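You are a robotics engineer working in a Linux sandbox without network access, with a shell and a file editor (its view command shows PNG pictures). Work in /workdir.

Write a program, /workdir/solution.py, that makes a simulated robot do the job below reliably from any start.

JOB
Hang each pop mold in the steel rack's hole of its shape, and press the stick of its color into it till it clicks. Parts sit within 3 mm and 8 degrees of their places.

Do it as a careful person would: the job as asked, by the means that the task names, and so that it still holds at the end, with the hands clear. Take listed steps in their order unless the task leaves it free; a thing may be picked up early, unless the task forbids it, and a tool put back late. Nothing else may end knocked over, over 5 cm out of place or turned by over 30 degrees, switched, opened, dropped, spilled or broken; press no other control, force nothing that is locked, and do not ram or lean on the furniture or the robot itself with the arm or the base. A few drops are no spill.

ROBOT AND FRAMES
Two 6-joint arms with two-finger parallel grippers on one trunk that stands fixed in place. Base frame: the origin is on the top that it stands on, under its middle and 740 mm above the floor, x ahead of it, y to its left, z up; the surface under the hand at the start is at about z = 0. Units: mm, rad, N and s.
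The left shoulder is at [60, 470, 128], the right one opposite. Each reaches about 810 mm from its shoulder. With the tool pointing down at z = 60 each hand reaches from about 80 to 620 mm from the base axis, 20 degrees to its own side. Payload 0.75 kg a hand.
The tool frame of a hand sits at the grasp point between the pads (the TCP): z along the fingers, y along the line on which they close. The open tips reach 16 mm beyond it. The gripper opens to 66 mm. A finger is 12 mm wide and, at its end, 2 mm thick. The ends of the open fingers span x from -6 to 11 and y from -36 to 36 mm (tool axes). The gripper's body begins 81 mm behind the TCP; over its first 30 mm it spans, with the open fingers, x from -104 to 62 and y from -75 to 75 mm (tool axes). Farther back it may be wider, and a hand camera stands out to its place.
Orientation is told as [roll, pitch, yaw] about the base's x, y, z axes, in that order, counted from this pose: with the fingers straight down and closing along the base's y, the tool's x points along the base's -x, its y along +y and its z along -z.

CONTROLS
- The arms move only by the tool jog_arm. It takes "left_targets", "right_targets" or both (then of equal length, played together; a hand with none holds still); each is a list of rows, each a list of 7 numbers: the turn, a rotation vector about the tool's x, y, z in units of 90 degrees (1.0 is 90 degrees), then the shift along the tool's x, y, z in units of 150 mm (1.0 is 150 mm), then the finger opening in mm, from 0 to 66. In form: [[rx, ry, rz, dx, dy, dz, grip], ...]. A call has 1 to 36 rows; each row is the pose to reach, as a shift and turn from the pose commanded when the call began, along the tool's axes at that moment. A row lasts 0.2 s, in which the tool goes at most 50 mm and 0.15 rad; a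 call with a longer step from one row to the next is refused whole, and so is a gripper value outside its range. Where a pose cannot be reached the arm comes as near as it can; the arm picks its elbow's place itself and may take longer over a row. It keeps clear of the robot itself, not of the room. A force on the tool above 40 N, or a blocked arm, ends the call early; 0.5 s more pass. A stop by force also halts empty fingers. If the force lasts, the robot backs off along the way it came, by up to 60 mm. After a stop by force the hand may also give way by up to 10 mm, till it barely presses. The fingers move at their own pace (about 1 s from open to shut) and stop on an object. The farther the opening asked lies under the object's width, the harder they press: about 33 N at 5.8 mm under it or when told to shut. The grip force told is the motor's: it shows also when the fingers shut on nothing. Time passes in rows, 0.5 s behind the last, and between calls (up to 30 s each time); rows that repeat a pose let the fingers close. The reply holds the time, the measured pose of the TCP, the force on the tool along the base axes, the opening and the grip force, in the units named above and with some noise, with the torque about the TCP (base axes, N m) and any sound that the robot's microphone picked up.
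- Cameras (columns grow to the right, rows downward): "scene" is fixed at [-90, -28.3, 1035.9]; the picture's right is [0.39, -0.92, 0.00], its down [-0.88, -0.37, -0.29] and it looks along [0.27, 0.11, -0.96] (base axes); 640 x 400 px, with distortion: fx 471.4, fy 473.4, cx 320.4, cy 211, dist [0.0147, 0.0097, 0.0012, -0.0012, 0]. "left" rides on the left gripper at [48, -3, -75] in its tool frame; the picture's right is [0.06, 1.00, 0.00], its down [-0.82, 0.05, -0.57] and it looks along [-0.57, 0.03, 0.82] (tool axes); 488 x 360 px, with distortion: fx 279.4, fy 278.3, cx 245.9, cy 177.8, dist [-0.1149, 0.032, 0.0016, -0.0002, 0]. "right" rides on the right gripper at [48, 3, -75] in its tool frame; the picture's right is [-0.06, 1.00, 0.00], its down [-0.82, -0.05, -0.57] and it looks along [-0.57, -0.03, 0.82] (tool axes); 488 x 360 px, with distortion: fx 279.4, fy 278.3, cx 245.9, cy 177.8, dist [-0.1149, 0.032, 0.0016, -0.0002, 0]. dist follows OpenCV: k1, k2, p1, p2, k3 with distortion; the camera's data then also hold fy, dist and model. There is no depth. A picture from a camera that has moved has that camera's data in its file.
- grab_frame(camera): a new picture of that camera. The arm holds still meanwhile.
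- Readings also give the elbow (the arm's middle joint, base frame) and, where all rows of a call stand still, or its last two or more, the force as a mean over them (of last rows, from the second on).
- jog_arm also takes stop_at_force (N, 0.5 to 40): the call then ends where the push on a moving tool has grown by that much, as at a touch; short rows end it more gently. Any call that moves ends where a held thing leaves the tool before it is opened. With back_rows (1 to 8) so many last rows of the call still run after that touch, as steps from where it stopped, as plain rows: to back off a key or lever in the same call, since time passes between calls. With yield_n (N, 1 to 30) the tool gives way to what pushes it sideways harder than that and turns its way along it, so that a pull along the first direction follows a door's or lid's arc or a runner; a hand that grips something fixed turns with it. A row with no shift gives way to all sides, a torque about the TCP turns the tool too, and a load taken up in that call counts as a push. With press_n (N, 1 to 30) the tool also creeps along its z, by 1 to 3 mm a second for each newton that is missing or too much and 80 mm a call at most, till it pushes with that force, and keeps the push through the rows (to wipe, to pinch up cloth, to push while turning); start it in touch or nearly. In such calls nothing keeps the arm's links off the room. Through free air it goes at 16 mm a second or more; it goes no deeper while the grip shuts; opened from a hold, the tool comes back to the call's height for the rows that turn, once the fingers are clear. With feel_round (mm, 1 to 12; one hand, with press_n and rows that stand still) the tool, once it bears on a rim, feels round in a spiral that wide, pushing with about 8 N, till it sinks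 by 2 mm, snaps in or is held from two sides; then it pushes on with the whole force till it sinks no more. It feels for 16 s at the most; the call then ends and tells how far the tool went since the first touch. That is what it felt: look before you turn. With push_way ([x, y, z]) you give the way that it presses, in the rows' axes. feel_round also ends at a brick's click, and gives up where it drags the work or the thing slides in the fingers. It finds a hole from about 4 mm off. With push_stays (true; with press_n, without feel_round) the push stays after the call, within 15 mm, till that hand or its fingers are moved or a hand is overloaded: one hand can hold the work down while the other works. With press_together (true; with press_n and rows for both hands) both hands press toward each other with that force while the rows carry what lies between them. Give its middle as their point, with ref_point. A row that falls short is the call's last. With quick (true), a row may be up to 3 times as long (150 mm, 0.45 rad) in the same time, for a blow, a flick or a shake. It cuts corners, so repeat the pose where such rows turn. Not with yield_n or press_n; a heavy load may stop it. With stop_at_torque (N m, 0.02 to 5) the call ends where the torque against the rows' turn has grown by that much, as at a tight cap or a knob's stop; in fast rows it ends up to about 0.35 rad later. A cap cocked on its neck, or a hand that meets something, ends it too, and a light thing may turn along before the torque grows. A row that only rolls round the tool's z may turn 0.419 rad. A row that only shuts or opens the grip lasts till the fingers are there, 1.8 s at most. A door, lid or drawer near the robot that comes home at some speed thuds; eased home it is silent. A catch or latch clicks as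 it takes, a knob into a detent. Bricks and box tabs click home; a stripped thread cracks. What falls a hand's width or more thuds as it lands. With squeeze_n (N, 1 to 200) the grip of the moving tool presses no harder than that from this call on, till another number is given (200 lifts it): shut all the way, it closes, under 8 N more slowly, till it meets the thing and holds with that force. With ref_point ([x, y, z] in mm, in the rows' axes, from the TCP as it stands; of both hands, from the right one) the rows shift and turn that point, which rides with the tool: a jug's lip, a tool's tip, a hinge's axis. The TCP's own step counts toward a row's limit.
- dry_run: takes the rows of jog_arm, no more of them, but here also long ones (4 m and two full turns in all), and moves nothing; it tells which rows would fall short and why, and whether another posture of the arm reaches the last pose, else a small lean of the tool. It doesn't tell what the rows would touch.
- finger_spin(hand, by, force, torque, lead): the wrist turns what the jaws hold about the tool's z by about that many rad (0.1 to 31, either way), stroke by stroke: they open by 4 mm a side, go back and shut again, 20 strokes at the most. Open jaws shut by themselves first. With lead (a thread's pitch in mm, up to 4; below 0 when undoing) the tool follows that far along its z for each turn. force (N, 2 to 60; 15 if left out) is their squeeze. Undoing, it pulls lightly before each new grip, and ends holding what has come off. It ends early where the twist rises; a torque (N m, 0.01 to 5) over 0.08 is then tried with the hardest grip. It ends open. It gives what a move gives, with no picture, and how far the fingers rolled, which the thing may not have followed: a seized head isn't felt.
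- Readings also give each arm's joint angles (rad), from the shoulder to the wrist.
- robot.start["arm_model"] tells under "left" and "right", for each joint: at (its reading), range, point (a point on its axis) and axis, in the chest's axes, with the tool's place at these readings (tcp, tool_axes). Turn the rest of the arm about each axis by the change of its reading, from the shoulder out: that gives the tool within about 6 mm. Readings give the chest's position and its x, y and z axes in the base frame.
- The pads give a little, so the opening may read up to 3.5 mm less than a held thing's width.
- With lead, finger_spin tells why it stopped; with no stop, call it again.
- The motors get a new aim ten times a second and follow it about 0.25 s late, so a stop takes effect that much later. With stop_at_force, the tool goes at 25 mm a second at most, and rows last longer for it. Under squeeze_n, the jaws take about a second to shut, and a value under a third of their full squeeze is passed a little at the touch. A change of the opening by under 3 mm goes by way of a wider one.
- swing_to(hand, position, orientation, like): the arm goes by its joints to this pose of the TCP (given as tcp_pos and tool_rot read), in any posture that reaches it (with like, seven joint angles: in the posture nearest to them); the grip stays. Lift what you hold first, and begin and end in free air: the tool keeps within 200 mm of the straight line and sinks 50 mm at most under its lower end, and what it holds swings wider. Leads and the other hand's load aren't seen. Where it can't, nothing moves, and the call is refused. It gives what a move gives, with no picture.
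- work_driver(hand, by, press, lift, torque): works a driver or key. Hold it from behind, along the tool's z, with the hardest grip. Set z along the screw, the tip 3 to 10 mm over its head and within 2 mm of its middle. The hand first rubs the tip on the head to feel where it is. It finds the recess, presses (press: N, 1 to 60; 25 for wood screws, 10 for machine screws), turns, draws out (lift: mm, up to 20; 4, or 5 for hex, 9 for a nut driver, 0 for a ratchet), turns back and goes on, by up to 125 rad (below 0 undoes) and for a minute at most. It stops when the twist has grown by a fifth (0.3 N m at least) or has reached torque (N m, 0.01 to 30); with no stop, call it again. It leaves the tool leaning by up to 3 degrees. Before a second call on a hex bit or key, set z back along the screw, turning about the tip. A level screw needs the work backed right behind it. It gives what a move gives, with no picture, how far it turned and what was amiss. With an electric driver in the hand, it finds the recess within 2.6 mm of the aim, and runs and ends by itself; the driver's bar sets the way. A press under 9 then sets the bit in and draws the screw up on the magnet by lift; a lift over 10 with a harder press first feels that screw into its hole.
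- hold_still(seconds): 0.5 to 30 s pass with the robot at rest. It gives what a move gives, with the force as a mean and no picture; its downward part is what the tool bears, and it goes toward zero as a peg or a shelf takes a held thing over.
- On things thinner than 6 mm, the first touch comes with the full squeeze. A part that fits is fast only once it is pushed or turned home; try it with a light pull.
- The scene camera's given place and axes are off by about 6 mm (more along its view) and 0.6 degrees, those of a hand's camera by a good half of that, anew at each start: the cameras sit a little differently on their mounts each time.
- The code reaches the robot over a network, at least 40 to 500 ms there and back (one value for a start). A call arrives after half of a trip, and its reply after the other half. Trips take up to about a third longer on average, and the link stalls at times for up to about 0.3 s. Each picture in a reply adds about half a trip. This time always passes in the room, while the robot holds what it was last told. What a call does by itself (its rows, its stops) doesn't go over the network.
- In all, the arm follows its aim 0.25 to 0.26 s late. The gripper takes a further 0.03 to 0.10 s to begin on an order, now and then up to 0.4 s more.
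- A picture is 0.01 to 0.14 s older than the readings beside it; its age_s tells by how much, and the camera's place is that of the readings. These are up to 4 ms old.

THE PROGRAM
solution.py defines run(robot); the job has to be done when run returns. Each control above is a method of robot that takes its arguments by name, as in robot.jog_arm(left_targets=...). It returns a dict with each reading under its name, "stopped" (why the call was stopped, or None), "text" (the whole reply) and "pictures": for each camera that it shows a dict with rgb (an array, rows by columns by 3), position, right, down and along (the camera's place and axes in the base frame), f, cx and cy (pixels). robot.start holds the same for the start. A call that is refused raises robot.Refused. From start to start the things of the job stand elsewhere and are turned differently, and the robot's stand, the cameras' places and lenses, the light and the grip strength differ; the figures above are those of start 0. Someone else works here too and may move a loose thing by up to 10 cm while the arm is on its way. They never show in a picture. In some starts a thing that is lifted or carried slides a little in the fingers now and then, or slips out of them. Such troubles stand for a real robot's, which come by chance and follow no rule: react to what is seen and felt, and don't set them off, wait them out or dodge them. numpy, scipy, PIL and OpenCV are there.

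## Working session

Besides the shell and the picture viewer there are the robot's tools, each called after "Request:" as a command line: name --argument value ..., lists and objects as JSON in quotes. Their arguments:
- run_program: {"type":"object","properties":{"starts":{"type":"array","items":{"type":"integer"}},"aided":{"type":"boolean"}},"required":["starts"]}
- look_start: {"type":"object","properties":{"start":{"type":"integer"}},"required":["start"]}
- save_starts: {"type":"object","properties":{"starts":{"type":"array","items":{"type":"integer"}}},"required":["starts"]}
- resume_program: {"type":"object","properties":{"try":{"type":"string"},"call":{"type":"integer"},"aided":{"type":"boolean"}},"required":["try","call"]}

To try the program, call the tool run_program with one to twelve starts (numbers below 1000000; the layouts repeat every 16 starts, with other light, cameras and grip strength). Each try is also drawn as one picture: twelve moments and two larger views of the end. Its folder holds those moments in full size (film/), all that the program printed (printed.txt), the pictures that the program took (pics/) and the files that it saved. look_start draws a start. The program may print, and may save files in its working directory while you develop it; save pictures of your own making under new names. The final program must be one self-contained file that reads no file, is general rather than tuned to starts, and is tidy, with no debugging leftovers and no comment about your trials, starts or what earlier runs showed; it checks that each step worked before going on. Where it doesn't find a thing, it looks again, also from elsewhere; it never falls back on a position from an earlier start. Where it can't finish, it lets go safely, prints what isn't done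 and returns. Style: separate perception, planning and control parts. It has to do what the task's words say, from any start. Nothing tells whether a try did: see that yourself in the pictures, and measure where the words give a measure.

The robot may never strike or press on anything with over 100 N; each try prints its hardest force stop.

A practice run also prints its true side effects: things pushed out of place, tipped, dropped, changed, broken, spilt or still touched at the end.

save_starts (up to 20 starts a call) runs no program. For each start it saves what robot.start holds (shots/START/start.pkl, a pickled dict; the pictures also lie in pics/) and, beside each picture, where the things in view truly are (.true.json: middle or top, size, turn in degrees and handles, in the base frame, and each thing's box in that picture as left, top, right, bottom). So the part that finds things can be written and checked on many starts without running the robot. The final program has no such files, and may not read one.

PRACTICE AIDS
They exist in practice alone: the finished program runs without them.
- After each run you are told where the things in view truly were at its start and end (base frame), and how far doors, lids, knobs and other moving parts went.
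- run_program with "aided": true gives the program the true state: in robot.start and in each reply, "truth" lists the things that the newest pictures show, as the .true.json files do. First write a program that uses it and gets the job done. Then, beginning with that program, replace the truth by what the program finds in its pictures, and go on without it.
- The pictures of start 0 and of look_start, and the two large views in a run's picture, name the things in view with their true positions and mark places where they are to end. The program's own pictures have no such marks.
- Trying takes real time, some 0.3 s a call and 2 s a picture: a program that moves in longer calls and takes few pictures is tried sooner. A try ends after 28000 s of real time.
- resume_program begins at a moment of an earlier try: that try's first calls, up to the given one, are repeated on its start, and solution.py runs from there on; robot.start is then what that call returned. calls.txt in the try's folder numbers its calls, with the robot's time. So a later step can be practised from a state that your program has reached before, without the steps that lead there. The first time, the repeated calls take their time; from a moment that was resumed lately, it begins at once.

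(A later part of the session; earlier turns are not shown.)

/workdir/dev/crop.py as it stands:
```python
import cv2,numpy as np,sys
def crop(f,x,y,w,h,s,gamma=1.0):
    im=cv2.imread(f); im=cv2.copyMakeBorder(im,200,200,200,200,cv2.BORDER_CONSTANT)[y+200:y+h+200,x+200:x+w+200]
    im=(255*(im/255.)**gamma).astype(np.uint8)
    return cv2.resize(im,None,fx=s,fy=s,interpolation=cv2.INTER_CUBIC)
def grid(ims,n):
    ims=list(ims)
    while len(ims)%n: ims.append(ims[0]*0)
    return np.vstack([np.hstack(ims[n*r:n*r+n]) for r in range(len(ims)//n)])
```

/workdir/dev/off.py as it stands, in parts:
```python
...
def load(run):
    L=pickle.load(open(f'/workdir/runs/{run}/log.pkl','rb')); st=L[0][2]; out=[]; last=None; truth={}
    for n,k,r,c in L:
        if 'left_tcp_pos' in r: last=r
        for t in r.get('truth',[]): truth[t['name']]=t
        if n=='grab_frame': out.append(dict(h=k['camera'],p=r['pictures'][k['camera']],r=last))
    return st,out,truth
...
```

```bash
cd /workdir && cat src/g_planning.py; cat dev/dbg.py dev/build.py
```

```text
# =====================================================================================
# Planning: grasps
# =====================================================================================

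BACK_OFF = 70.0        # a grasp is approached along the fingers, from so far
LIFT = 78.0            # a part is lifted and lowered upright, by so much
SPARE = 15.0           # the fingers open by so much more than what they take


@dataclass
class Grasps:
    """Poses of the tool in a part's frame, with the width held and a cost."""
    poses: np.ndarray
    widths: np.ndarray
    costs: np.ndarray

    @property
    def tilts(self):
        """How far the fingers point away from the part's foot or blade."""
        return np.arccos(np.clip(-self.poses[:, 2, 2], -1, 1))


def grasps_of(part):
    """All ways to pinch a part across its axis, at any roll that its flats allow and any tilt."""
    found = []

    def add(height, rolls, tilts, width, beyond, cost):
        for roll, tilt in itertools.product(rolls, sorted({*tilts, *(-tilt for tilt in tilts)})):
            reach = beyond[1] + (beyond[0] - beyond[1]) * abs(np.cos(tilt * DEG))
            pose = (shift(0, 0, height) @ turn_z(roll * DEG) @ turn_y(np.pi + tilt * DEG)
                    @ shift(-PINCH[0], 0, reach - FINGERTIP))
            found.append((pose, width, cost))

    if isinstance(part, Mold):
        add(-7, range(0, 360, 15), (0, 14, 28, 42, 60, 82), 2 * COLLAR_RADIUS, (7, 9), 0)
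        add(-55, range(0, 360, 30), (82, 105, 125, 145), 34, (9, 9), 2)
    else:
        for rolls, axis in (((90, 270), 0), ((0, 180), 1)):
            add(25, rolls, (0, 12, 20, 28, 36, 45, 60, 72, 84, 96, 108), 2 * HANDLE_HALF[axis], (13, 7), 0)
            add(-33, rolls, (84, 100, 116, 132), 2 * BLADE_HALF[axis], (7, 7), 2 + axis)
    poses, widths, costs = (np.array(column) for column in zip(*found))
    fingers, radii = gripper_beads(widths + SPARE)
    points = carry(poses, fingers).reshape(-1, 3)
    gaps = np.min([solid.distance(points, 30) for solid in part.solids], axis=0).reshape(len(poses), -1) - radii
    free = gaps.min(1) > 2.5
    return Grasps(poses[free], widths[free], costs[free])


def squared_up(part, pose):
    """The pose into which closing fingers will roll a stick that lies askew."""
    if isinstance(part, Mold) or lean(pose) < 30 * DEG:
        return pose
    roll = np.arctan2(pose[2, 0], pose[2, 1])
    return pose @ turn_z(np.round(roll / (np.pi / 2)) * np.pi / 2 - roll)


# =====================================================================================
# Planning: what touches what
# =====================================================================================

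def gripper_beads(gaps):
    """Balls that cover the hand, in the tool's frame, for each finger gap: their middles and radii."""
    finger = [(x0 + (x1 - x0) * (FINGERTIP - z) / 66.5, y0 + (y1 - y0) * (FINGERTIP - z) / 66.5, z, 0)
              for z in (FINGERTIP, 8, -2, -14, -28, -42)
              for x0, x1, y0, y1 in ((7.5, 21, 0, 0), (7.5, 21, 1.6, 31), (-2.3, -26, 0, 7), (-2.3, -26, 1.6, 31))]
    finger += [(x, 19, z, 18) for x in (-12, 12) for z in (-50, -70)]
    body = [(x, y, -98, 20) for x in (-15, 15) for y in (-60, -30, 0, 30, 60)]
    body += [(x, y, z, 24) for x in (-88, -55, 44) for y in (-14, 14) for z in (-98, -135)]
    body += [(48, 0, -80, 18), (0, 0, -140, 52), (0, 0, -195, 50)]
    beads = np.array(finger + [(x, -y, z, r) for x, y, z, r in finger] + body, float)
    sides = np.repeat([0.5, -0.5, 0], [len(finger), len(finger), len(body)])
    points = np.tile(beads[:, :3], (len(gaps), 1, 1))
    points[..., 1] += np.asarray(gaps)[:, None] * sides
    return points, beads[:, 3]


class Planner:
    """Chooses postures and paths for one arm at a time, while the other is parked."""

    LINK_RADIUS = 44.0
    HORIZON = 40.0

    def __init__(self, calibration, world):
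        self.calibration, self.world = calibration, world
        self.grasps = {part: grasps_of(part) for part in PARTS}

    def postures(self, hand, tools):
        """Joint angles for tool poses, and how far each is from being unusable."""
        q = self.calibration.joints(hand, tools)
        return q, self.calibration.arms[hand].leeway(q)

    def clearance(self, hand, q, gaps, without=(), loaded=True):
        """How near the arm and its load come to anything, for each posture."""
        arm, hold = self.calibration.arms[hand], self.world.hold
        upper, fore, tool = self.calibration.links(hand, q)
        points, radii = gripper_beads(np.broadcast_to(gaps, len(q)))
        points = carry(tool, points)
        if loaded and hold and hold.hand == hand:
            points = np.concatenate([points, carry(tool @ inverse(hold.grasp), hold.part.hull)], axis=1)
            radii = np.r_[radii, np.full(len(hold.part.hull), 2.0)]
        along = np.clip(np.einsum("nij,nj->ni", points - arm.shoulder, upper[:, :3, 2]), 0, arm.upper)
        own = np.linalg.norm(points - arm.shoulder - along[..., None] * upper[:, None, :3, 2], axis=2)
        own = (own - radii - self.LINK_RADIUS).min(1)
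        spine = np.array([(0, 0, z) for z in (0, 50, 100, 150, 200, 250)], float)
        points = np.concatenate([points, carry(upper, spine[3:]), carry(fore, spine)], axis=1)
        radii = np.r_[radii, np.full(9, self.LINK_RADIUS)]
        room = np.minimum(np.minimum(points[..., 2], 740 - points[..., 0]), self.world.wall - points[..., 1])
        gaps = np.minimum((room - radii).min(1), own)
        low, high = (points - radii[:, None]).min(1), (points + radii[:, None]).max(1)
        for pose, solid in self.world.solids(without):
            corners = carry(pose, solid.corners)
            close = ((low - self.HORIZON < corners.max(0)) & (high + self.HORIZON > corners.min(0))).all(1)
            if close.any():
                local = carry(inverse(pose), points[close].reshape(-1, 3))
                distances = solid.distance(local, 2 * self.HORIZON).reshape(close.sum(), -1)
                gaps[close] = np.minimum(gaps[close], (distances - radii).min(1))
        return np.minimum(gaps, self.HORIZON)

    # ---------------------------------------------------------------------------------
    # Paths

    def steps(self, hand, corners, pace, turn):
        """Postures along straight lines in joint space, at most so far apart at the tool."""
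        out = [np.asarray(corners[0])[None]]
        for a, b in zip(corners, corners[1:]):
            tools = self.calibration.tool(hand, np.linspace(a, b, 13))
            distance, angle = np.max([apart(*pair) for pair in zip(tools, tools[1:])], axis=0) * 12
            out.append(np.linspace(a, b, int(max(distance / pace, angle / turn)) + 2)[1:])
        return np.concatenate(out)

    def path(self, hand, start, goal, gap, margin=22.0):
        """The corners of a path between two postures that keeps clear of everything, or None."""
        ends = self.clearance(hand, np.array([start, goal]), gap)
        best, least = None, np.inf
        for vias in self._detours(hand, start, goal):
            corners = [start, *vias, goal]
            q = self.steps(hand, corners, 12, 0.1)
            gaps = self.clearance(hand, q, gap)
            rise = 2.0 * np.arange(len(q)) - 1
            shortfall = (np.minimum(margin, np.minimum(ends[0] + rise, ends[1] + rise[::-1])) - gaps).max()
            if shortfall <= 0:
                return corners
            if shortfall < least and gaps.min() > min(5, ends.min() - 3):
                best, least = corners, shortfall
        return best

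    def _detours(self, hand, start, goal):
        def usable(tools):
            q, leeway = self.postures(hand, np.asarray(tools))
            return list(q[leeway > 0.02])

        def above(q):
            tool = self.calibration.tool(hand, q)
            inward = unit((self.calibration.arms[hand].shoulder - tool[:3, 3]) * [1, 1, 0])
            return [[via] for via in usable([moved(tool, inward * drawn + (0, 0, raised))
                                             for raised, drawn in ((50, 0), (110, 0), (110, 70), (40, 70))])]

        side = self.calibration.arms[hand].side
        hubs = usable([shift(x, y * side, z) @ DOWN for x, y, z in
                       ((280, 250, 260), (260, 400, 300), (330, 150, 220), (200, 200, 280))])
        middles = [[]] + [[np.r_[hub[:5], roll]] for hub in hubs for roll in (start[5], goal[5])]
        choices = [a + b + c for a, b, c in itertools.product([[]] + above(start), middles, [[]] + above(goal))]
        return sorted(choices, key=lambda vias: np.abs(np.diff([start, *vias, goal], axis=0))[:, :5].sum())[:120]

    # ---------------------------------------------------------------------------------
    # Places to look from

    def viewpoints(self, hand, target, distances, turns, columns=(0.0,)):
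        """Usable postures that put the target in the free upper band of the hand's picture."""
        seat = self.calibration.seat(hand)
        tools = []
        for column, distance in itertools.product(columns, distances):
            aim = carry(seat, distance * unit(np.array([[column, -0.33, 1]])))[0]
            tools.append(shift(*target) @ turns @ shift(*-aim))
        tools = np.concatenate(tools)
        q, leeway = self.postures(hand, tools)
        usable = (leeway > 0.1) & (tools[:, 2, 3] > 130)
        return q[usable], tools[usable] @ seat

    def look(self, hand, view, points, like, slant, gap, without=(), distances=(175, 220), turn=None):
        """A posture close to `like` that shows the points well, from about that slant off the vertical.

        The view lends its lens and its screens; turn is a tool orientation to try before the usual ones.
        """
        target = points.mean(0)
        turns = LOOK_TURNS if turn is None else np.concatenate([[turn], LOOK_TURNS])
        columns = (0.0, -0.45, 0.45) if view.load else (0.0,)
        q, cameras = self.viewpoints(hand, target, distances, turns, columns)
        sights = cameras[:, :3, 3] - target
        costs = (((np.arccos(unit(sights)[:, 2]) - slant) / (18 * DEG)) ** 2 + np.linalg.norm(sights, axis=1) / 120
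                 + np.abs(q - like) @ [2, 2, 2, 1, 1, 0.6])
        order = np.argsort(costs)[:400]
        gaps = self.clearance(hand, q[order], gap)
        screens = self.world.screens(target, without)
        best, least = None, np.inf
        for index in order[gaps > 18][:120]:
            if costs[index] > least:
                break
            hidden = 1 - view.moved_to(cameras[index]).unscreened(points, np.eye(4), screens).mean()
            if costs[index] + 10 * hidden < least and hidden < 0.7:
                best, least = q[index], costs[index] + 10 * hidden
        return best

    def calibration_look(self, hand, taken, first):
        """A posture that shows the rack and differs most from those taken; the first ones keep well away."""
        rack = self.world.furniture["rack"]
        targets = carry(rack, np.array([[x, 0, 0] for x in (-70, 0, 70)], float))
        found = [self.viewpoints(hand, target, (270,) if first else (185, 240), LOOK_TURNS) for target in targets]
        q, cameras = (np.concatenate(column) for column in zip(*found))
        eyes = carry(inverse(rack), cameras[:, :3, 3])
        crosswise = np.abs(cameras[:, :3, 0] @ rack[:3, 0])
        good = (np.abs(eyes[:, 1]) < 0.75 * eyes[:, 2]) & (crosswise > (0.8 if first else 0.4))
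        good[good] = self.clearance(hand, q[good], OPEN) > (38 if first else 25)
        if not good.any():
            return None
        q, eyes = q[good], eyes[good]
        novelty = np.min([np.abs(q - before) @ [2, 2, 2, 2, 2, 0.5] for before in taken] + [np.full(len(q), 3.0)], axis=0)
        return q[np.argmax(novelty - np.linalg.norm(eyes[:, :2], axis=1) / (60 if first else 400))]

    # ---------------------------------------------------------------------------------
    # Getting a part home, if need be by setting it down and taking it anew

    def route(self, part, shunned=()):
        """The next leg for a part: (hand, tool pose in its frame, width, where to put it, whether that is home).

        shunned holds (hand, tool pose) that have failed. None if there is no way.
        """
        best = None
        for stage, good_enough in enumerate((5.0, 30.0, np.inf)):
            found = self._route(part, self._stopovers(part, stage), shunned)
            if found and (best is None or found[0] < best[0]):
                best = found
            if best and best[0] < good_enough:
                break

    def _stopovers(self, part, stage):
        """Resting poses on free spots of the table, and a cost for each. Later stages offer more."""
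        if stage == 0:
            return np.zeros((0, 4, 4)), np.zeros(0)
        if isinstance(part, Mold):
            ways = [(part.standing, 0)] + [(part.lying @ roll, 2) for roll in HEADINGS[::2] if stage == 2]
        else:
            lying = list(zip(part.on_blade + part.on_handle, (0, 1.5, 0, 1)))[:2 * stage]
            ways = [(pose @ turn_z(flip), cost) for pose, cost in lying for flip in (0, np.pi)]
        spots = np.array(list(itertools.product(range(40, 560, 15), range(-450, 451, 15), [15.0])))
        room = np.min([solid.distance(carry(inverse(pose), spots + (0, 0, z)), 100)
                       for pose, solid in self.world.solids([part]) for z in (0, 40)], axis=0)
        needed = 40 if isinstance(part, Mold) and stage == 1 else 58
        chosen = []
        for index in np.argsort(np.abs(spots[:, 1]) / 8 - np.minimum(room, 100)):
            if room[index] > needed and all(np.linalg.norm(spots[index] - spots[i]) > 50 for i in chosen):
                chosen.append(index)
        chosen = chosen[:40 if len(ways) < 9 else 14]
        poses = [shift(*spots[i, :2], 0) @ HEADINGS[::2] @ way for i in chosen for way, _ in ways]
        costs = [cost + 3 * max(0, 1 - (room[i] - needed) / 40) for i in chosen for _, cost in ways]
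        return np.array(poses).reshape(-1, 4, 4), np.repeat(costs, 12)

    def _route(self, part, stopovers, shunned):
        """Cheapest chain of legs, by dynamic programming; collisions are checked only where they matter."""
        hold, grasps = self.world.hold, self.grasps[part]
        homes = self.world.home(part) @ turn_z(np.arange(part.symmetry) * 2 * np.pi / part.symmetry)
        start = np.eye(4) if hold else squared_up(part, self.world.poses[part])
        if hold:
            grasps = Grasps(np.concatenate([[hold.grasp], grasps.poses]),
                            np.r_[hold.width, grasps.widths], np.r_[0, grasps.costs])
        places = np.concatenate([[start], homes, stopovers[0]])
        is_home = (np.arange(len(places)) >= 1) & (np.arange(len(places)) <= len(homes))
        fee = np.r_[np.inf, np.full(len(homes), np.inf), 4 + stopovers[1]]
        costs = np.array([self._reach_costs(hand, places, grasps, shunned) for hand in HANDS])
        costs[:, is_home] += np.where(grasps.tilts < 47 * DEG, (grasps.tilts / (32 * DEG)) ** 2, np.inf)
        checked = np.isinf(costs)
        if hold:
            costs[:, 0], checked[:, 0] = np.inf, True
            costs[HANDS.index(hold.hand), 0, 0] = 0
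        while True:
            to_go = np.where(is_home, 0, np.inf)
            so_far = np.where(np.arange(len(places)) == 0, 0, np.inf)
            for _ in range(3 if len(stopovers[0]) else 1):
                onward = (costs + to_go[:, None]).min(1)
                to_go = np.where(is_home, 0, fee + (costs + onward[:, None]).min((0, 2)))
                held = (costs + so_far[:, None]).min(1)
                so_far[1:] = (fee + (costs + held[:, None]).min((0, 2)))[1:]
            total = (costs[:, 0] + onward).min()
            through = costs + np.minimum(so_far[:, None] + onward[:, None], held[:, None] + to_go[:, None])
            through[checked] = np.inf
            if np.isinf(total):
                return None
            if through.min() > total + 1e-6:
                break
            next_up = np.argpartition(through.ravel(), min(400, through.size - 1))[:400]
            sides, rows, columns = np.unravel_index(next_up[np.isfinite(through.ravel()[next_up])], costs.shape)
            for side, hand in enumerate(HANDS):
                k, g = rows[sides == side], columns[sides == side]
                costs[side, k, g] += self._crowding_costs(hand, part, places[k] @ grasps.poses[g], grasps.widths[g])
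                checked[side, k, g] = True
        side, g = np.unravel_index((costs[:, 0] + onward).argmin(), onward.shape)
        k = (costs[side, :, g] + to_go).argmin()
        return total, Leg(HANDS[side], start, grasps.poses[g], grasps.widths[g], places[k], bool(is_home[k]))

    def _reach_costs(self, hand, places, grasps, shunned):
        """For each place and grasp: how awkward it is for the arm, whatever stands in the way."""
        slant = np.arccos(np.clip(-places[:, 2, :3] @ grasps.poses[:, :3, 2].T, -1, 1))
        askew = np.abs(places[:, 2, :3] @ grasps.poses[:, :3, 1].T)
        k, g = np.nonzero((slant < 63 * DEG) & (askew < 0.35))
        tools = places[k] @ grasps.poses[g]
        q, leeway = self.postures(hand, np.array([tools, tools @ shift(0, 0, -BACK_OFF), moved(tools, (0, 0, LIFT))]))
        usable = (leeway.min(0) > 0.06) & (np.abs(q - q[0]).max((0, 2)) < 0.9)
        cost = (grasps.costs[g] + (slant[k, g] / (42 * DEG)) ** 2 + (askew[k, g] / 0.2) ** 2
                + 1.5 * np.clip(1 - leeway.min(0) / 0.35, 0, 1) ** 2 + 0.03 * np.abs(np.nan_to_num(q[0, :, 5])))
        for side, failed in shunned:
            nearness = np.linalg.norm(tools[:, :3, 3] - failed[:3, 3], axis=1) / 25
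            nearness += np.linalg.norm(tools[:, :3, :3] - failed[:3, :3], axis=(1, 2)) / 0.6
            cost += 5 * np.clip(1 - nearness, 0, 1) * (side == hand)
        costs = np.full(slant.shape, np.inf)
        costs[k[usable], g[usable]] = cost[usable]
        return costs

    def _crowding_costs(self, hand, part, tools, widths):
        """What the open hand's nearness to other things adds, as it comes to these poses and leaves them."""
        if not len(tools):
            return np.zeros(0)
        poses = [tools, *(tools @ shift(0, 0, -share * BACK_OFF) for share in (0.4, 1)),
                 *(moved(tools, (0, 0, share * LIFT)) for share in (0.4, 1))]
        q, _ = self.postures(hand, np.concatenate(poses))
        gaps = np.tile(np.minimum(widths + SPARE, OPEN), len(poses))
        room = self.clearance(hand, np.nan_to_num(q), gaps, [part], loaded=False).reshape(len(poses), -1).min(0)
        return np.where(room > 1.5, 3 * np.clip(1 - room / 14, 0, 1) ** 2, np.inf)


@dataclass
class Leg:
    """One move of a part: which hand takes it from where and how, and where it puts it."""
    hand: str
    start: np.ndarray
    grasp: np.ndarray
    width: float
    place: np.ndarray
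    home: bool


LOOK_TURNS = np.array([turn_z(yaw * DEG) @ turn_y(pitch * DEG) @ turn_x(roll * DEG) @ DOWN
                       for yaw in range(0, 360, 20) for pitch in (-30, -12, 5, 18, 35) for roll in (-25, 0, 25)])


# ---- dev only
import pickle, time, traceback
np.set_printoptions(precision=1, suppress=True, linewidth=250)
LOG = []
JOB = []
def trace(*words):
    with open('say.txt', 'a') as f:
        print(len(LOG), *[round(float(w), 2) if isinstance(w, float) else w for w in words], file=f)
class Tap:
    def __init__(s, robot): s.r = robot; s.start = robot.start; s.Refused = robot.Refused
    def __getattr__(s, name):
        def call(**k):
            r = getattr(s.r, name)(**k)
            e = dict(r); e.pop('truth', None); e.pop('pictures', None)
            LOG.append((name, k, e)); return r
        return call
VIEWS = []
_view = Worker.view
def _logged_view(self, hand):
    p = self.rig.picture(hand); v = self.posed(hand, View(p)); w = self.world
    VIEWS.append(dict(n=len(LOG), hand=hand, p=p, pose=v.pose, tool=self.tool(hand), gap=self.rig.gap(hand), furniture=dict(w.furniture),
                      poses={q.name: x for q, x in w.poses.items()}, measured=[q.name for q in w.measured], placed=[q.name for q in w.placed],
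                      hold=w.hold and (w.hold.hand, w.hold.part.name, w.hold.grasp, w.hold.width)))
    return v
Worker.view = _logged_view
_init = Worker.__init__
def _logged_init(self, robot):
    JOB.append(self); _init(self, robot)
Worker.__init__ = _logged_init
_run = run
def run(robot):
    t0 = time.time()
    try:
        _run(Tap(robot))
    except Exception:
        trace(traceback.format_exc()); print(traceback.format_exc()[-600:])
    finally:
        c = JOB[0].calibration
        pickle.dump(dict(log=LOG, views=VIEWS, errors=c.errors, seats=c.seats), open('log.pkl', 'wb'))
        trace('real', round(time.time() - t0), 'cpu', round(time.process_time()), 'sim', JOB[0].rig.state['time'])
import glob,sys
txt=''.join(open(f).read() for f in sorted(glob.glob('/workdir/src/*.py')))
open('/workdir/dev/sol.py','w').write(txt)
if len(sys.argv)>1:
    extra='' if sys.argv[1]=='final' else ''.join(open('/workdir/dev/'+a).read() for a in sys.argv[1:])
    open('/workdir/solution.py','w').write(txt+extra)
```

```bash
cd /workdir && ls runs/008_start7 && cat dev/off.py | head -80 && python3 - <<'E'
import pickle,numpy as np
d=pickle.load(open('runs/008_start7/log.pkl','rb'))
L=d['log']
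for i in (355,356,357,358):
    print(i,L[i][0],{k:v for k,v in L[i][1].items() if 'targets' not in k}); print(L[i][2].keys()); print(L[i][2]['text'][:1500]); print()
E
```

```text
calls.txt
film
film.png
log.pkl
pics
printed.txt
say.txt
solution.py
# offline helpers: calibrate a logged run with the program's own classes
import sys,pickle,time; sys.path.insert(0,'/workdir/dev')
from sol import *
from crop import grid
np.set_printoptions(precision=2,suppress=True,linewidth=200)
def readpose(r,h):
    a=r[h+'_tool_rot']; return shift(*r[h+'_tcp_pos'])@turn_z(a[2])@turn_y(a[1])@turn_x(a[0])@DOWN
def load(run):
    L=pickle.load(open(f'/workdir/runs/{run}/log.pkl','rb')); st=L[0][2]; out=[]; last=None; truth={}
    for n,k,r,c in L:
        if 'left_tcp_pos' in r: last=r
        for t in r.get('truth',[]): truth[t['name']]=t
        if n=='grab_frame': out.append(dict(h=k['camera'],p=r['pictures'][k['camera']],r=last))
    return st,out,truth
def mkcal(st):
    arms={h:Kinematics(st['arm_model'][h],np.array(st['chest position'])) for h in HANDS}
    seats={h:inverse(readpose(st,h))@View(st['pictures'][h]).told for h in HANDS}
    for h in HANDS: seats[h][:3,3]=[48,-3*arms[h].side,-74.6]
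    cal=Calibration(arms,seats)
    for h in HANDS:
        v=View(st['pictures'][h]); f=fit_fingers(v,v.pose@inverse(seats[h]),st[h+'_finger_gap']); cal.add_fingers(h,v.pose,f)
    cal.solve(); return cal
def mkview(cal,it):
    h=it['h']; v=View(it['p'])
    if h=='scene': return v
    v.q=np.array(it['r'][h+'_joint angles'])[Kinematics.JOINTS]; v.read=v.told@inverse(cal.seats[h])
    v.tool=cal.tool(h,v.q,v.read); v.pose=v.tool@cal.seat(h); v.screens=[(v.tool,s,1.5) for s in finger_solids(it['r'][h+'_finger_gap'])]
    return v
def show(v,s=1):
    im=np.clip(v.rgb[...,::-1]**0.8*190,0,255).astype(np.uint8); return cv2.resize(im,None,fx=s,fy=s,interpolation=cv2.INTER_CUBIC)
def dots(im,px,s=1,c=(0,0,255),r=1):
    for u in px: cv2.circle(im,tuple(np.round((u+.5)*s-.5).astype(int)),r,c,-1)
355 jog_arm {'press_n': 10, 'push_way': [-0.34202267066499775, -0.001680522943838334, 0.9396901982003525]}
dict_keys(['stopped', 'text', 'time', 'left_tcp_pos', 'left_tool_rot', 'left_contact_force', 'left_mean force', 'left_ft_torque', 'left_finger_gap', 'left_grasp_force', 'left_joint angles', 'left_elbow', 'right_tcp_pos', 'right_tool_rot', 'right_contact_force', 'right_mean force', 'right_ft_torque', 'right_finger_gap', 'right_grasp_force', 'right_joint angles', 'right_elbow', "left joints allow a turn about the tool's z of", 'chest position', 'chest axes', 'heard'])
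time: 785.0
left_tcp_pos: [194.3, 228.0, 118.3]
left_tool_rot: [-0.08, 0.322, 0.014]
left_contact_force: [-0.4, 3.6, 12.0]
left_mean force: [0.21, 2.32, 9.82]
left_ft_torque: [0.27, 0.01, -0.01]
left_finger_gap: 20.9
left_grasp_force: 33.6
left_joint angles: [0.852, -0.11, 0.0, 2.112, 0.307, 1.3, 0.77]
left_elbow: [76.3, 449.4, 432.7]
right_tcp_pos: [263.6, -462.3, 314.1]
right_tool_rot: [-0.042, 0.026, 0.009]
right_contact_force: [-0.5, -1.2, 0.0]
right_mean force: [0.09, -0.11, -0.05]
right_ft_torque: [-0.01, -0.01, -0.03]
right_finger_gap: 65.9
right_grasp_force: 0.1
right_joint angles: [0.077, -0.45, 0.0, 1.717, -0.042, 1.902, 0.054]
right_elbow: [-18.7, -472.4, 422.1]
left joints allow a turn about the tool's z of: [3.665, -2.269]
chest position: [-0.1, 0.2, 128.1]
chest axes: [[1.0, 0.0, 0.0001], [0.0, 1.0, 0.0001], [-0.0001, -0.0001, 1.0]]
heard: snap

356 jog_arm {'press_n': 20, 'push_way': [-0.34202267066499775, -0.001680522943838334, 0.9396901982003525]}
dict_keys(['stopped', 'text', 'time', 'left_tcp_pos', 'left_tool_rot', 'left_contact_force', 'left_mean force', 'left_ft_torque', 'left_finger_gap', 'left_grasp_force', 'left_joint angles', 'left_elbow', 'right_tcp_pos', 'right_tool_rot', 'right_contact_force', 'right_mean force', 'right_ft_torque', 'right_finger_gap', 'right_grasp_force', 'right_joint angles', 'right_elbow', "left joints allow a turn about the tool's z of", 'chest position', 'chest axes'])
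time: 787.4
left_tcp_pos: [194.4, 228.0, 118.2]
left_tool_rot: [-0.084, 0.321, 0.012]
left_contact_force: [-1.3, 7.2, 20.9]
left_mean force: [-0.83, 6.69, 20.95]
left_ft_torque: [0.43, 0.17, -0.04]
left_finger_gap: 21.0
left_grasp_force: 33.5
left_joint angles: [0.85, -0.11, 0.0, 2.114, 0.311, 1.299, 0.766]
left_elbow: [76.3, 449.4, 432.7]
right_tcp_pos: [263.6, -462.3, 314.1]
right_tool_rot: [-0.042, 0.026, 0.009]
right_contact_force: [-1.0, 0.1, 0.2]
right_mean force: [0.07, 0.05, 0.11]
right_ft_torque: [0.0, -0.02, -0.01]
right_finger_gap: 65.9
right_grasp_force: 0.0
right_joint angles: [0.077, -0.45, 0.0, 1.717, -0.042, 1.902, 0.054]
right_elbow: [-18.7, -472.4, 422.1]
left joints allow a turn about the tool's z of: [3.665, -2.269]
chest position: [-0.1, 0.2, 128.1]
chest axes: [[1.0, 0.0, 0.0001], [0.0, 1.0, 0.0001], [-0.0001, -0.0001, 1.0]]

357 jog_arm {'press_n': 30, 'push_way': [-0.34202267066499775, -0.001680522943838334, 0.9396901982003525]}
dict_keys(['stopped', 'text', 'time', 'left_tcp_pos', 'left_tool_rot', 'left_contact_force', 'left_mean force', 'left_ft_torque', 'left_finger_gap', 'left_grasp_force', 'left_joint angles', 'left_elbow', 'right_tcp_pos', 'right_tool_rot', 'right_contact_force', 'right_mean force', 'right_ft_torque', 'right_finger_gap', 'right_grasp_force', 'right_joint angles', 'right_elbow', "left joints allow a turn about the tool's z of", 'chest position', 'chest axes'])
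time: 789.9
left_tcp_pos: [194.4, 228.1, 115.8]
left_tool_rot: [-0.089, 0.319, 0.011]
left_contact_force: [-2.4, 10.7, 30.8]
left_mean force: [-1.36, 9.32, 29.79]
left_ft_torque: [0.67, 0.39, -0.06]
left_finger_gap: 21.0
left_grasp_force: 33.4
left_joint angles: [0.848, -0.11, 0.0, 2.122, 0.312, 1.286, 0.761]
left_elbow: [76.3, 449.4, 432.7]
right_tcp_pos: [263.6, -462.3, 314.1]
right_tool_rot: [-0.042, 0.026, 0.009]
right_contact_force: [1.1, 0.1, -0.4]
right_mean force: [-0.01, 0.11, 0.1]
right_ft_torque: [0.01, 0.01, 0.0]
right_finger_gap: 65.9
right_grasp_force: 0.2
right_joint angles: [0.077, -0.45, 0.0, 1.717, -0.042, 1.902, 0.054]
right_elbow: [-18.7, -472.4, 422.1]
left joints allow a turn about the tool's z of: [3.665, -2.269]
chest position: [-0.1, 0.2, 128.1]
chest axes: [[1.0, 0.0, 0.0002], [0.0, 1.0, 0.0002], [-0.0002, -0.0002, 1.0]]

358 jog_arm {}
dict_keys(['stopped', 'text', 'time', 'left_tcp_pos', 'left_tool_rot', 'left_contact_force', 'left_mean force', 'left_ft_torque', 'left_finger_gap', 'left_grasp_force', 'left_joint angles', 'left_elbow', 'right_tcp_pos', 'right_tool_rot', 'right_contact_force', 'right_mean force', 'right_ft_torque', 'right_finger_gap', 'right_grasp_force', 'right_joint angles', 'right_elbow', "left joints allow a turn about the tool's z of", 'chest position', 'chest axes'])
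time: 791.4
left_tcp_pos: [195.8, 222.6, 110.3]
left_tool_rot: [-0.103, 0.317, 0.012]
left_contact_force: [-0.2, 1.0, 14.5]
left_mean force: [-0.23, 2.56, 18.18]
left_ft_torque: [0.39, 0.05, 0.04]
left_finger_gap: 36.8
left_grasp_force: 0.0
left_joint angles: [0.852, -0.093, 0.0, 2.124, 0.325, 1.258, 0.757]
left_elbow: [78.4, 444.5, 432.8]
right_tcp_pos: [263.6, -462.3, 314.1]
right_tool_rot: [-0.042, 0.026, 0.009]
right_contact_force: [0.2, 0.5, -0.3]
right_mean force: [0.01, 0.02, 0.27]
right_ft_torque: [-0.01, -0.04, 0.02]
right_finger_gap: 65.9
right_grasp_force: 0.0
right_joint angles: [0.077, -0.45, 0.0, 1.717, -0.042, 1.902, 0.054]
right_elbow: [-18.7, -472.4, 422.1]
left joints allow a turn about the tool's z of: [3.665, -2.269]
chest position: [-0.1, 0.2, 128.1]
chest axes: [[1.0, 0.0, 0.0001], [0.0, 1.0, 0.0001], [-0.0001, -0.0001, 1.0]]
```

```bash
cd /workdir && python3 - <<'E'
import pickle,numpy as np
np.set_printoptions(precision=1,suppress=True,linewidth=200)
d=pickle.load(open('runs/008_start7/log.pkl','rb'))
L=d['log']
def show(a,b,h):
    for i in range(a,b):
        n,k,e=L[i]
        if n=='grab_frame': print(i,'pic',k); continue
        hh='left' if 'left_targets' in k else 'right'
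        rows=k[hh+'_targets']
        print(i,hh,len(rows),'last',np.array(rows[-1])*[90,90,90,150,150,150,1],'pos',e[hh+'_tcp_pos'],'F',e[hh+'_contact_force'],'gap',e[hh+'_finger_gap'],'q',e[hh+'_joint angles'],e['stopped'], [l for l in e['text'].split('\n') if not l.startswith(('left','right','time','chest','truth'))])
show(153,163,'left'); print(); show(249,260,'right')
E
```

```text
153 left 26 last [  30.8  -24.8 -118.2   62.2    6.4   44.1   66. ] pos [198.1, 459.3, 156.2] F [-0.1, 0.6, 0.2] gap 64.8 q [0.042, -0.784, 0.0, 2.445, 0.024, 1.435, 0.663] None []
154 pic {'camera': 'left'}
155 left 2 last [ 0.  0.  0.  0.  0.  0. 65.] pos [198.4, 459.7, 156.0] F [0.2, 2.3, 0.5] gap 64.8 q [0.042, -0.784, 0.0, 2.445, 0.023, 1.433, 0.663] None []
156 left 9 last [-0.1 -0.2 -0.2  1.8  1.5 45.1 65. ] pos [197.4, 458.1, 110.2] F [-1.1, 2.4, -0.3] gap 64.8 q [0.059, -0.749, 0.0, 2.585, 0.019, 1.262, 0.681] None []
157 left 4 last [ 0.1 -0.2 -0.1 -1.   0.1 -0.6 65. ] pos [198.1, 458.5, 110.8] F [-0.8, 1.4, 0.0] gap 64.8 q [0.059, -0.752, 0.0, 2.583, 0.017, 1.258, 0.681] None []
158 left 6 last [-0.1  0.1 -0.2  0.3  1.4 25.  65. ] pos [198.4, 458.5, 95.9] F [-0.6, -1.0, 2.3] gap 64.8 q [0.058, -0.726, 0.0, 2.623, 0.017, 1.197, 0.681] None []
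159 left 5 last [ 0.1 -0.1 -0.1  0.1  0.9 10.1 65. ] pos [198.3, 458.6, 95.8] F [0.5, -1.3, 2.2] gap 64.8 q [0.058, -0.726, 0.0, 2.625, 0.017, 1.196, 0.681] None []
160 left 10 last [  0.2  -0.    0.2  -1.3  -2.3 -60.   65. ] pos [196.7, 459.8, 153.0] F [0.7, -0.4, -0.9] gap 64.8 q [0.047, -0.782, 0.0, 2.454, 0.021, 1.431, 0.677] None []
161 left 7 last [-0.4  4.3 21.7 -4.8 -2.  10.7 65. ] pos [202.3, 460.3, 141.9] F [1.3, -0.1, -3.1] gap 64.8 q [-0.003, -0.688, 0.0, 2.447, 0.051, 1.422, 0.237] None []
162 pic {'camera': 'left'}

249 right 28 last [  53.5   -0.1 -136.6   32.3   41.2   79.2   66. ] pos [2.8, -307.7, 91.5] F [-0.1, -0.3, 2.1] gap 66.0 q [2.419, -0.559, 0.0, 2.62, -0.476, 1.159, -1.388] None []
250 pic {'camera': 'right'}
251 right 2 last [ 0.   0.   0.   0.   0.   0.  36.6] pos [3.0, -307.7, 91.4] F [-0.8, 0.6, 0.9] gap 36.9 q [2.417, -0.559, 0.0, 2.62, -0.478, 1.159, -1.388] None []
252 right 9 last [-0.4 -0.8 -1.1 -7.2 -1.8 49.6 36.6] pos [11.9, -299.5, 49.1] F [-1.2, 0.3, 1.6] gap 36.9 q [2.335, -0.421, 0.0, 2.702, -0.539, 0.951, -1.356] None []
253 right 4 last [ 0.6 -0.4 -0.1 -0.3 -1.6  6.1 36.6] pos [12.2, -299.6, 48.9] F [-2.5, 0.8, 1.9] gap 36.9 q [2.335, -0.421, 0.0, 2.704, -0.539, 0.951, -1.356] None []
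254 right 7 last [ 0.8 -0.7 -0.5 -2.8 -3.  30.7 36.6] pos [12.4, -299.7, 48.8] F [-2.4, 0.4, 2.3] gap 36.9 q [2.334, -0.421, 0.0, 2.704, -0.539, 0.951, -1.356] None []
255 right 12 last [ -9.4  -3.6  26.5  59.6  -3.8 -91.4  36.6] pos [17.4, -281.2, 151.7] F [-1.1, 2.0, -1.4] gap 36.9 q [2.171, -0.466, 0.0, 2.328, -0.37, 1.428, -1.281] None []
256 pic {'camera': 'right'}
257 right 8 last [ 11.    4.1 -25.5 -46.1  15.6  49.6  36.6] pos [0.6, -305.4, 92.5] F [1.5, 0.8, 2.0] gap 36.9 q [2.424, -0.548, 0.0, 2.613, -0.485, 1.155, -1.372] None []
258 right 4 last [-0.7 -0.5 -0.5 -2.1  2.3  2.7 36.6] pos [2.3, -308.5, 87.6] F [3.0, -0.5, -1.0] gap 36.9 q [2.417, -0.536, 0.0, 2.62, -0.471, 1.154, -1.393] None []
259 pic {'camera': 'right'}
```

```bash
cd /workdir && ls runs/005_start1 runs/006_start3 && grep -n -i "dry" runs/*/calls.txt | head -5; cat runs/005_start1/printed.txt | head -30; python3 - <<'E'
import pickle
st=pickle.load(open('shots/0/start.pkl','rb'))
m=st['arm_model']['left']
for k,v in m.items(): print(k,v)
E
ls shots dev
```

```text
runs/005_start1:
calls.txt
film
film.png
log.pkl
pics
printed.txt
say.txt
solution.py

runs/006_start3:
calls.txt
film
film.png
out.pkl
pics
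printed.txt
say.txt
solution.py
runs/005_start1/calls.txt:78:78 105.4 s dry_run
runs/005_start1/calls.txt:87:87 118.1 s dry_run
runs/005_start1/calls.txt:96:96 131.1 s dry_run
runs/005_start1/calls.txt:105:105 143.8 s dry_run
runs/005_start1/calls.txt:114:114 156.8 s dry_run
at [0.85434, -0.02304, 0.0, 1.29748, 0.00122, 1.88583, 0.8512]
range [[-3.05433, 3.05433], [-1.81514, 1.22173], [0.0, 0.0], [0.03491, 3.10669], [-3.05433, 3.05433], [-1.8326, 2.19911], [-3.05433, 3.05433]]
point [[60.0, 470.0, -48.0], [60.0, 470.0, 0.0], [60.0, 470.0, 0.0], [94.6, 430.3, 301.3], [220.2, 286.0, 359.7], [283.0, 213.9, 388.9], [281.6, 215.3, 284.2]]
axis [[0.0, 0.0, -1.0], [0.7541, 0.6567, 0.0], [0.0, 0.0, 0.0], [0.7541, 0.6567, 0.0], [-0.6281, 0.7213, -0.292], [0.7544, 0.6564, -0.0012], [0.0131, -0.0133, 0.9998]]
slides [False, False, False, False, False, False, False]
tcp [280.4, 216.6, 189.2]
tool_axes [[-0.9999, 0.0027, 0.0124], [0.0029, 0.9999, 0.0133], [-0.0123, 0.0133, -0.9998]]
dev:
base.py
build.py
cal_004_start1.pkl
cal_007_start12.pkl
cal_007_start7.pkl
cal_007_start9.pkl
crop.py
dbg.py
e1.py
e2.py
e3.py
e4.py
e5.py
fing.py
fit0.py
fit1.py
fr1.py
kin1.py
off.py
p1.py
p2.py
p3.py
p4.py
p5.py
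p6.py
p7.py
p8.py
p9.py
q1.py
q2.py
rackfits.pkl
rackfits2.pkl
sol.py
t_cal.py
vis0.py

shots:
0
1
10
11
12
13
14
15
2
3
4
5
6
7
8
9
```

```bash
cd /workdir && python3 - <<'E'
import pickle,numpy as np
np.set_printoptions(precision=1,suppress=True,linewidth=200)
d=pickle.load(open('runs/008_start7/log.pkl','rb'))
L=d['log']
def show(a,b):
    for i in range(a,b):
        n,k,e=L[i]
        if n=='grab_frame': print(i,'pic',k); continue
        hh='left' if 'left_targets' in k else 'right'
        rows=k[hh+'_targets']
        print(i,hh,len(rows),'last',np.array(rows[-1])*[90,90,90,150,150,150,1],'pos',e[hh+'_tcp_pos'],'F',e[hh+'_contact_force'],'gap',e[hh+'_finger_gap'],e['stopped'],e.get('heard'))
show(338,372)
print([ (i,e['heard']) for i,(n,k,e) in enumerate(L) if e.get('heard')])
print(set(k for n,_,e in L for k in e))
E
```

```text
338 left 29 last [ -44.    59.2  -80.8  214.2  197.8 -304.7    0. ] pos [167.9, 250.2, 199.3] F [2.5, -3.9, 1.4] gap 21.0 None None
339 pic {'camera': 'left'}
340 left 12 last [  9.7   1.   54.1   3.6 -31.1 -10.1   0. ] pos [192.0, 229.1, 196.3] F [1.4, -0.5, -1.4] gap 21.0 None None
341 left 4 last [ 0.2 -0.3  0.4  0.3 -1.  -1.8  0. ] pos [191.7, 229.6, 199.2] F [-2.1, 1.9, -1.8] gap 21.0 None None
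342 pic {'camera': 'left'}
343 left 6 last [-0.   0.2 -0.2 -7.1  0.2 18.   0. ] pos [193.3, 226.8, 180.4] F [2.8, -2.6, 0.9] gap 21.0 None None
344 left 4 last [-0.1  0.1 -0.1  0.5  1.6  0.5  0. ] pos [192.4, 228.2, 180.0] F [2.8, -1.5, 0.5] gap 21.0 None None
345 left 7 last [ -0.1  -0.   -0.2 -12.1   2.8  32.9   0. ] pos [191.4, 229.6, 144.5] F [-2.6, 3.0, -1.1] gap 21.0 None None
346 left 4 last [ 0.3 -0.3 -0.3 -1.5 -1.3 -0.7  0. ] pos [194.2, 226.8, 144.3] F [3.5, -5.0, -1.2] gap 21.0 None None
347 left 4 last [ 0.   0.1  0.1  1.2  1.6 -0.2  0. ] pos [193.1, 228.9, 146.5] F [-0.3, -0.9, 0.6] gap 21.0 None None
348 left 4 last [-0.1  0.1  0.  -0.5 -0.4  1.7  0. ] pos [192.9, 228.5, 143.7] F [1.4, -2.0, 0.2] gap 21.0 None None
349 left 4 last [-0.1 -0.   0.   0.2 -0.2 -1.1  0. ] pos [193.2, 228.9, 144.7] F [0.2, 0.6, -2.1] gap 21.0 None None
350 left 5 last [ 0.1 -0.1  0.1 -5.3  0.6 15.1  0. ] pos [193.4, 229.1, 128.5] F [-2.5, 2.6, -2.1] gap 21.0 None None
351 left 4 last [ 0.3 -0.2  0.   0.2 -0.7 -0.1  0. ] pos [193.5, 226.9, 129.0] F [3.1, -3.4, 1.4] gap 21.0 None None
352 left 4 last [-0.2  0.3 -0.1  0.1  1.5  0.2  0. ] pos [192.9, 228.4, 129.7] F [0.1, -2.0, 1.0] gap 21.0 None None
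353 left 4 last [-0.2 -0.2 -0.2 -0.7  0.1  0.8  0. ] pos [193.6, 228.8, 127.9] F [0.9, -1.9, -0.6] gap 21.0 None None
354 left 4 last [ 0.2 -0.1 -0.1  0.6 -0.4 -0.7  0. ] pos [193.9, 228.0, 129.2] F [2.9, -2.5, 0.1] gap 21.0 None None
355 left 8 last [0. 0. 0. 0. 0. 0. 0.] pos [194.3, 228.0, 118.3] F [-0.4, 3.6, 12.0] gap 20.9 None snap
356 left 8 last [0. 0. 0. 0. 0. 0. 0.] pos [194.4, 228.0, 118.2] F [-1.3, 7.2, 20.9] gap 21.0 None None
357 left 8 last [0. 0. 0. 0. 0. 0. 0.] pos [194.4, 228.1, 115.8] F [-2.4, 10.7, 30.8] gap 21.0 None None
358 left 2 last [ 0.   0.   0.   0.   0.   0.  36.6] pos [195.8, 222.6, 110.3] F [-0.2, 1.0, 14.5] gap 36.8 None None
359 left 11 last [  0.    0.    0.2  -1.2  -3.3 -69.9  36.6] pos [216.4, 228.2, 165.8] F [0.6, 0.7, -1.7] gap 36.9 None None
360 left 5 last [  1.6  -0.8  -0.3   1.2  -2.2 -10.5  36.6] pos [219.2, 226.6, 176.3] F [1.0, -0.4, -0.5] gap 36.9 None None
361 left 2 last [ 0.  0.  0.  0.  0.  0. 66.] pos [219.1, 226.7, 176.4] F [0.9, -0.4, -1.7] gap 65.8 None None
362 left 14 last [  6.3   1.3  65.8 -10.   16.8  -6.   66. ] pos [230.2, 244.1, 177.7] F [2.8, -3.4, 1.5] gap 65.8 None None
363 pic {'camera': 'left'}
364 left 4 last [ 0.2  0.3  0.2  0.3 -0.2  0.5 66. ] pos [229.0, 244.8, 176.7] F [-2.4, 1.6, -2.0] gap 65.8 None None
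365 pic {'camera': 'left'}
366 left 15 last [ -23.1  -16.3  -56.3  158.1   58.2 -183.2   66. ] pos [276.7, 443.4, 318.9] F [-0.1, 0.9, -1.2] gap 65.8 None None
367 right 34 last [-31.2 -24.2 -47.6  80.6 610.3 113.5  66. ] pos [173.4, 141.1, 165.4] F [0.5, 1.3, -0.2] gap 65.9 None None
368 pic {'camera': 'right'}
369 right 34 last [  30.3   25.    48.2  241.5 -371.9 -442.9   66. ] pos [265.1, -464.0, 311.1] F [0.7, 0.6, 1.9] gap 65.9 None None
370 left 17 last [   2.5    1.2   87.2   71.2 -219.5  133.9   66. ] pos [191.3, 228.8, 185.0] F [0.8, -1.0, -0.4] gap 65.8 None None
371 left 4 last [ 0.2 -1.2  0.3 -1.4 -2.4 -3.9 66. ] pos [188.6, 228.0, 190.4] F [-1.0, 0.2, -0.3] gap 65.8 None None
[(355, 'snap')]
{'time', 'left_joint angles', 'stops so far', 'heard', 'left_finger_gap', 'right_tool_rot', 'left_tcp_pos', 'left_mean force', 'stopped', 'right_contact_force', 'right_tcp_pos', 'stopped in row 4 (left hand)', 'right_ft_torque', 'left_contact_force', 'right_elbow', 'taken', 'left_ft_torque', 'left_grasp_force', 'chest position', "left joints allow a turn about the tool's z of", 'right_grasp_force', 'left_elbow', 'left_tool_rot', 'chest axes', 'stopped in row 5 (left hand)', 'right hand out of reach, approached as far as the arm can', 'right_joint angles', 'right_mean force', "right joints allow a turn about the tool's z of", 'left hand out of reach, approached as far as the arm can', 'right_finger_gap', 'text'}
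```

```bash
cd /workdir && python3 - <<'E'
import pickle,numpy as np
d=pickle.load(open('runs/008_start7/log.pkl','rb'))
for i,(n,k,e) in enumerate(d['log']):
    for key in e:
        if 'out of reach' in key: print(i,key,e[key])
L=pickle.load(open('runs/005_start1/log.pkl','rb'))
for x in L:
    if x[0]=='dry_run': print(x[2].keys(), x[2]['text'][:700]); 
E
grep -n "dry_run" -B3 -A6 runs/005_start1/solution.py | head -60
```

```text
158 left hand out of reach, approached as far as the arm can row 3 (row 3: the arm would meet the robot's body; short by 10.0 mm and 0.0 rad)
159 left hand out of reach, approached as far as the arm can row 1 (row 1: the arm would meet the robot's body; short by 8.0 mm and 0.017 rad)
252 right hand out of reach, approached as far as the arm can row 6 (row 6: the arm would meet the robot's body; short by 7.0 mm and 0.0 rad)
253 right hand out of reach, approached as far as the arm can row 1 (row 1: the arm would meet the robot's body; short by 9.0 mm and 0.017 rad)
254 right hand out of reach, approached as far as the arm can row 1 (row 1: the arm would meet the robot's body; short by 10.0 mm and 0.017 rad)
72-        rows=[]
73-        for T in Ts:
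74-            D=inv(b.cmd[h])@T; rows.append([float(x) for x in [*(rv(D[:3,:3])/(np.pi/2)),*(D[:3,3]/150),b.grip[h]]])
75:        try: r=robot.dry_run(**{h+'_targets':rows}); say('DRY',r['text'])
76-        except robot.Refused as e: say('REF',e)
77-    try:
78-        b.move('right',down(280,-330,260))
79-        say('STEPS')
80-        P=np.array([250,60,170.]); b.move('left',down(*P))
81-        for ax in range(3):
```

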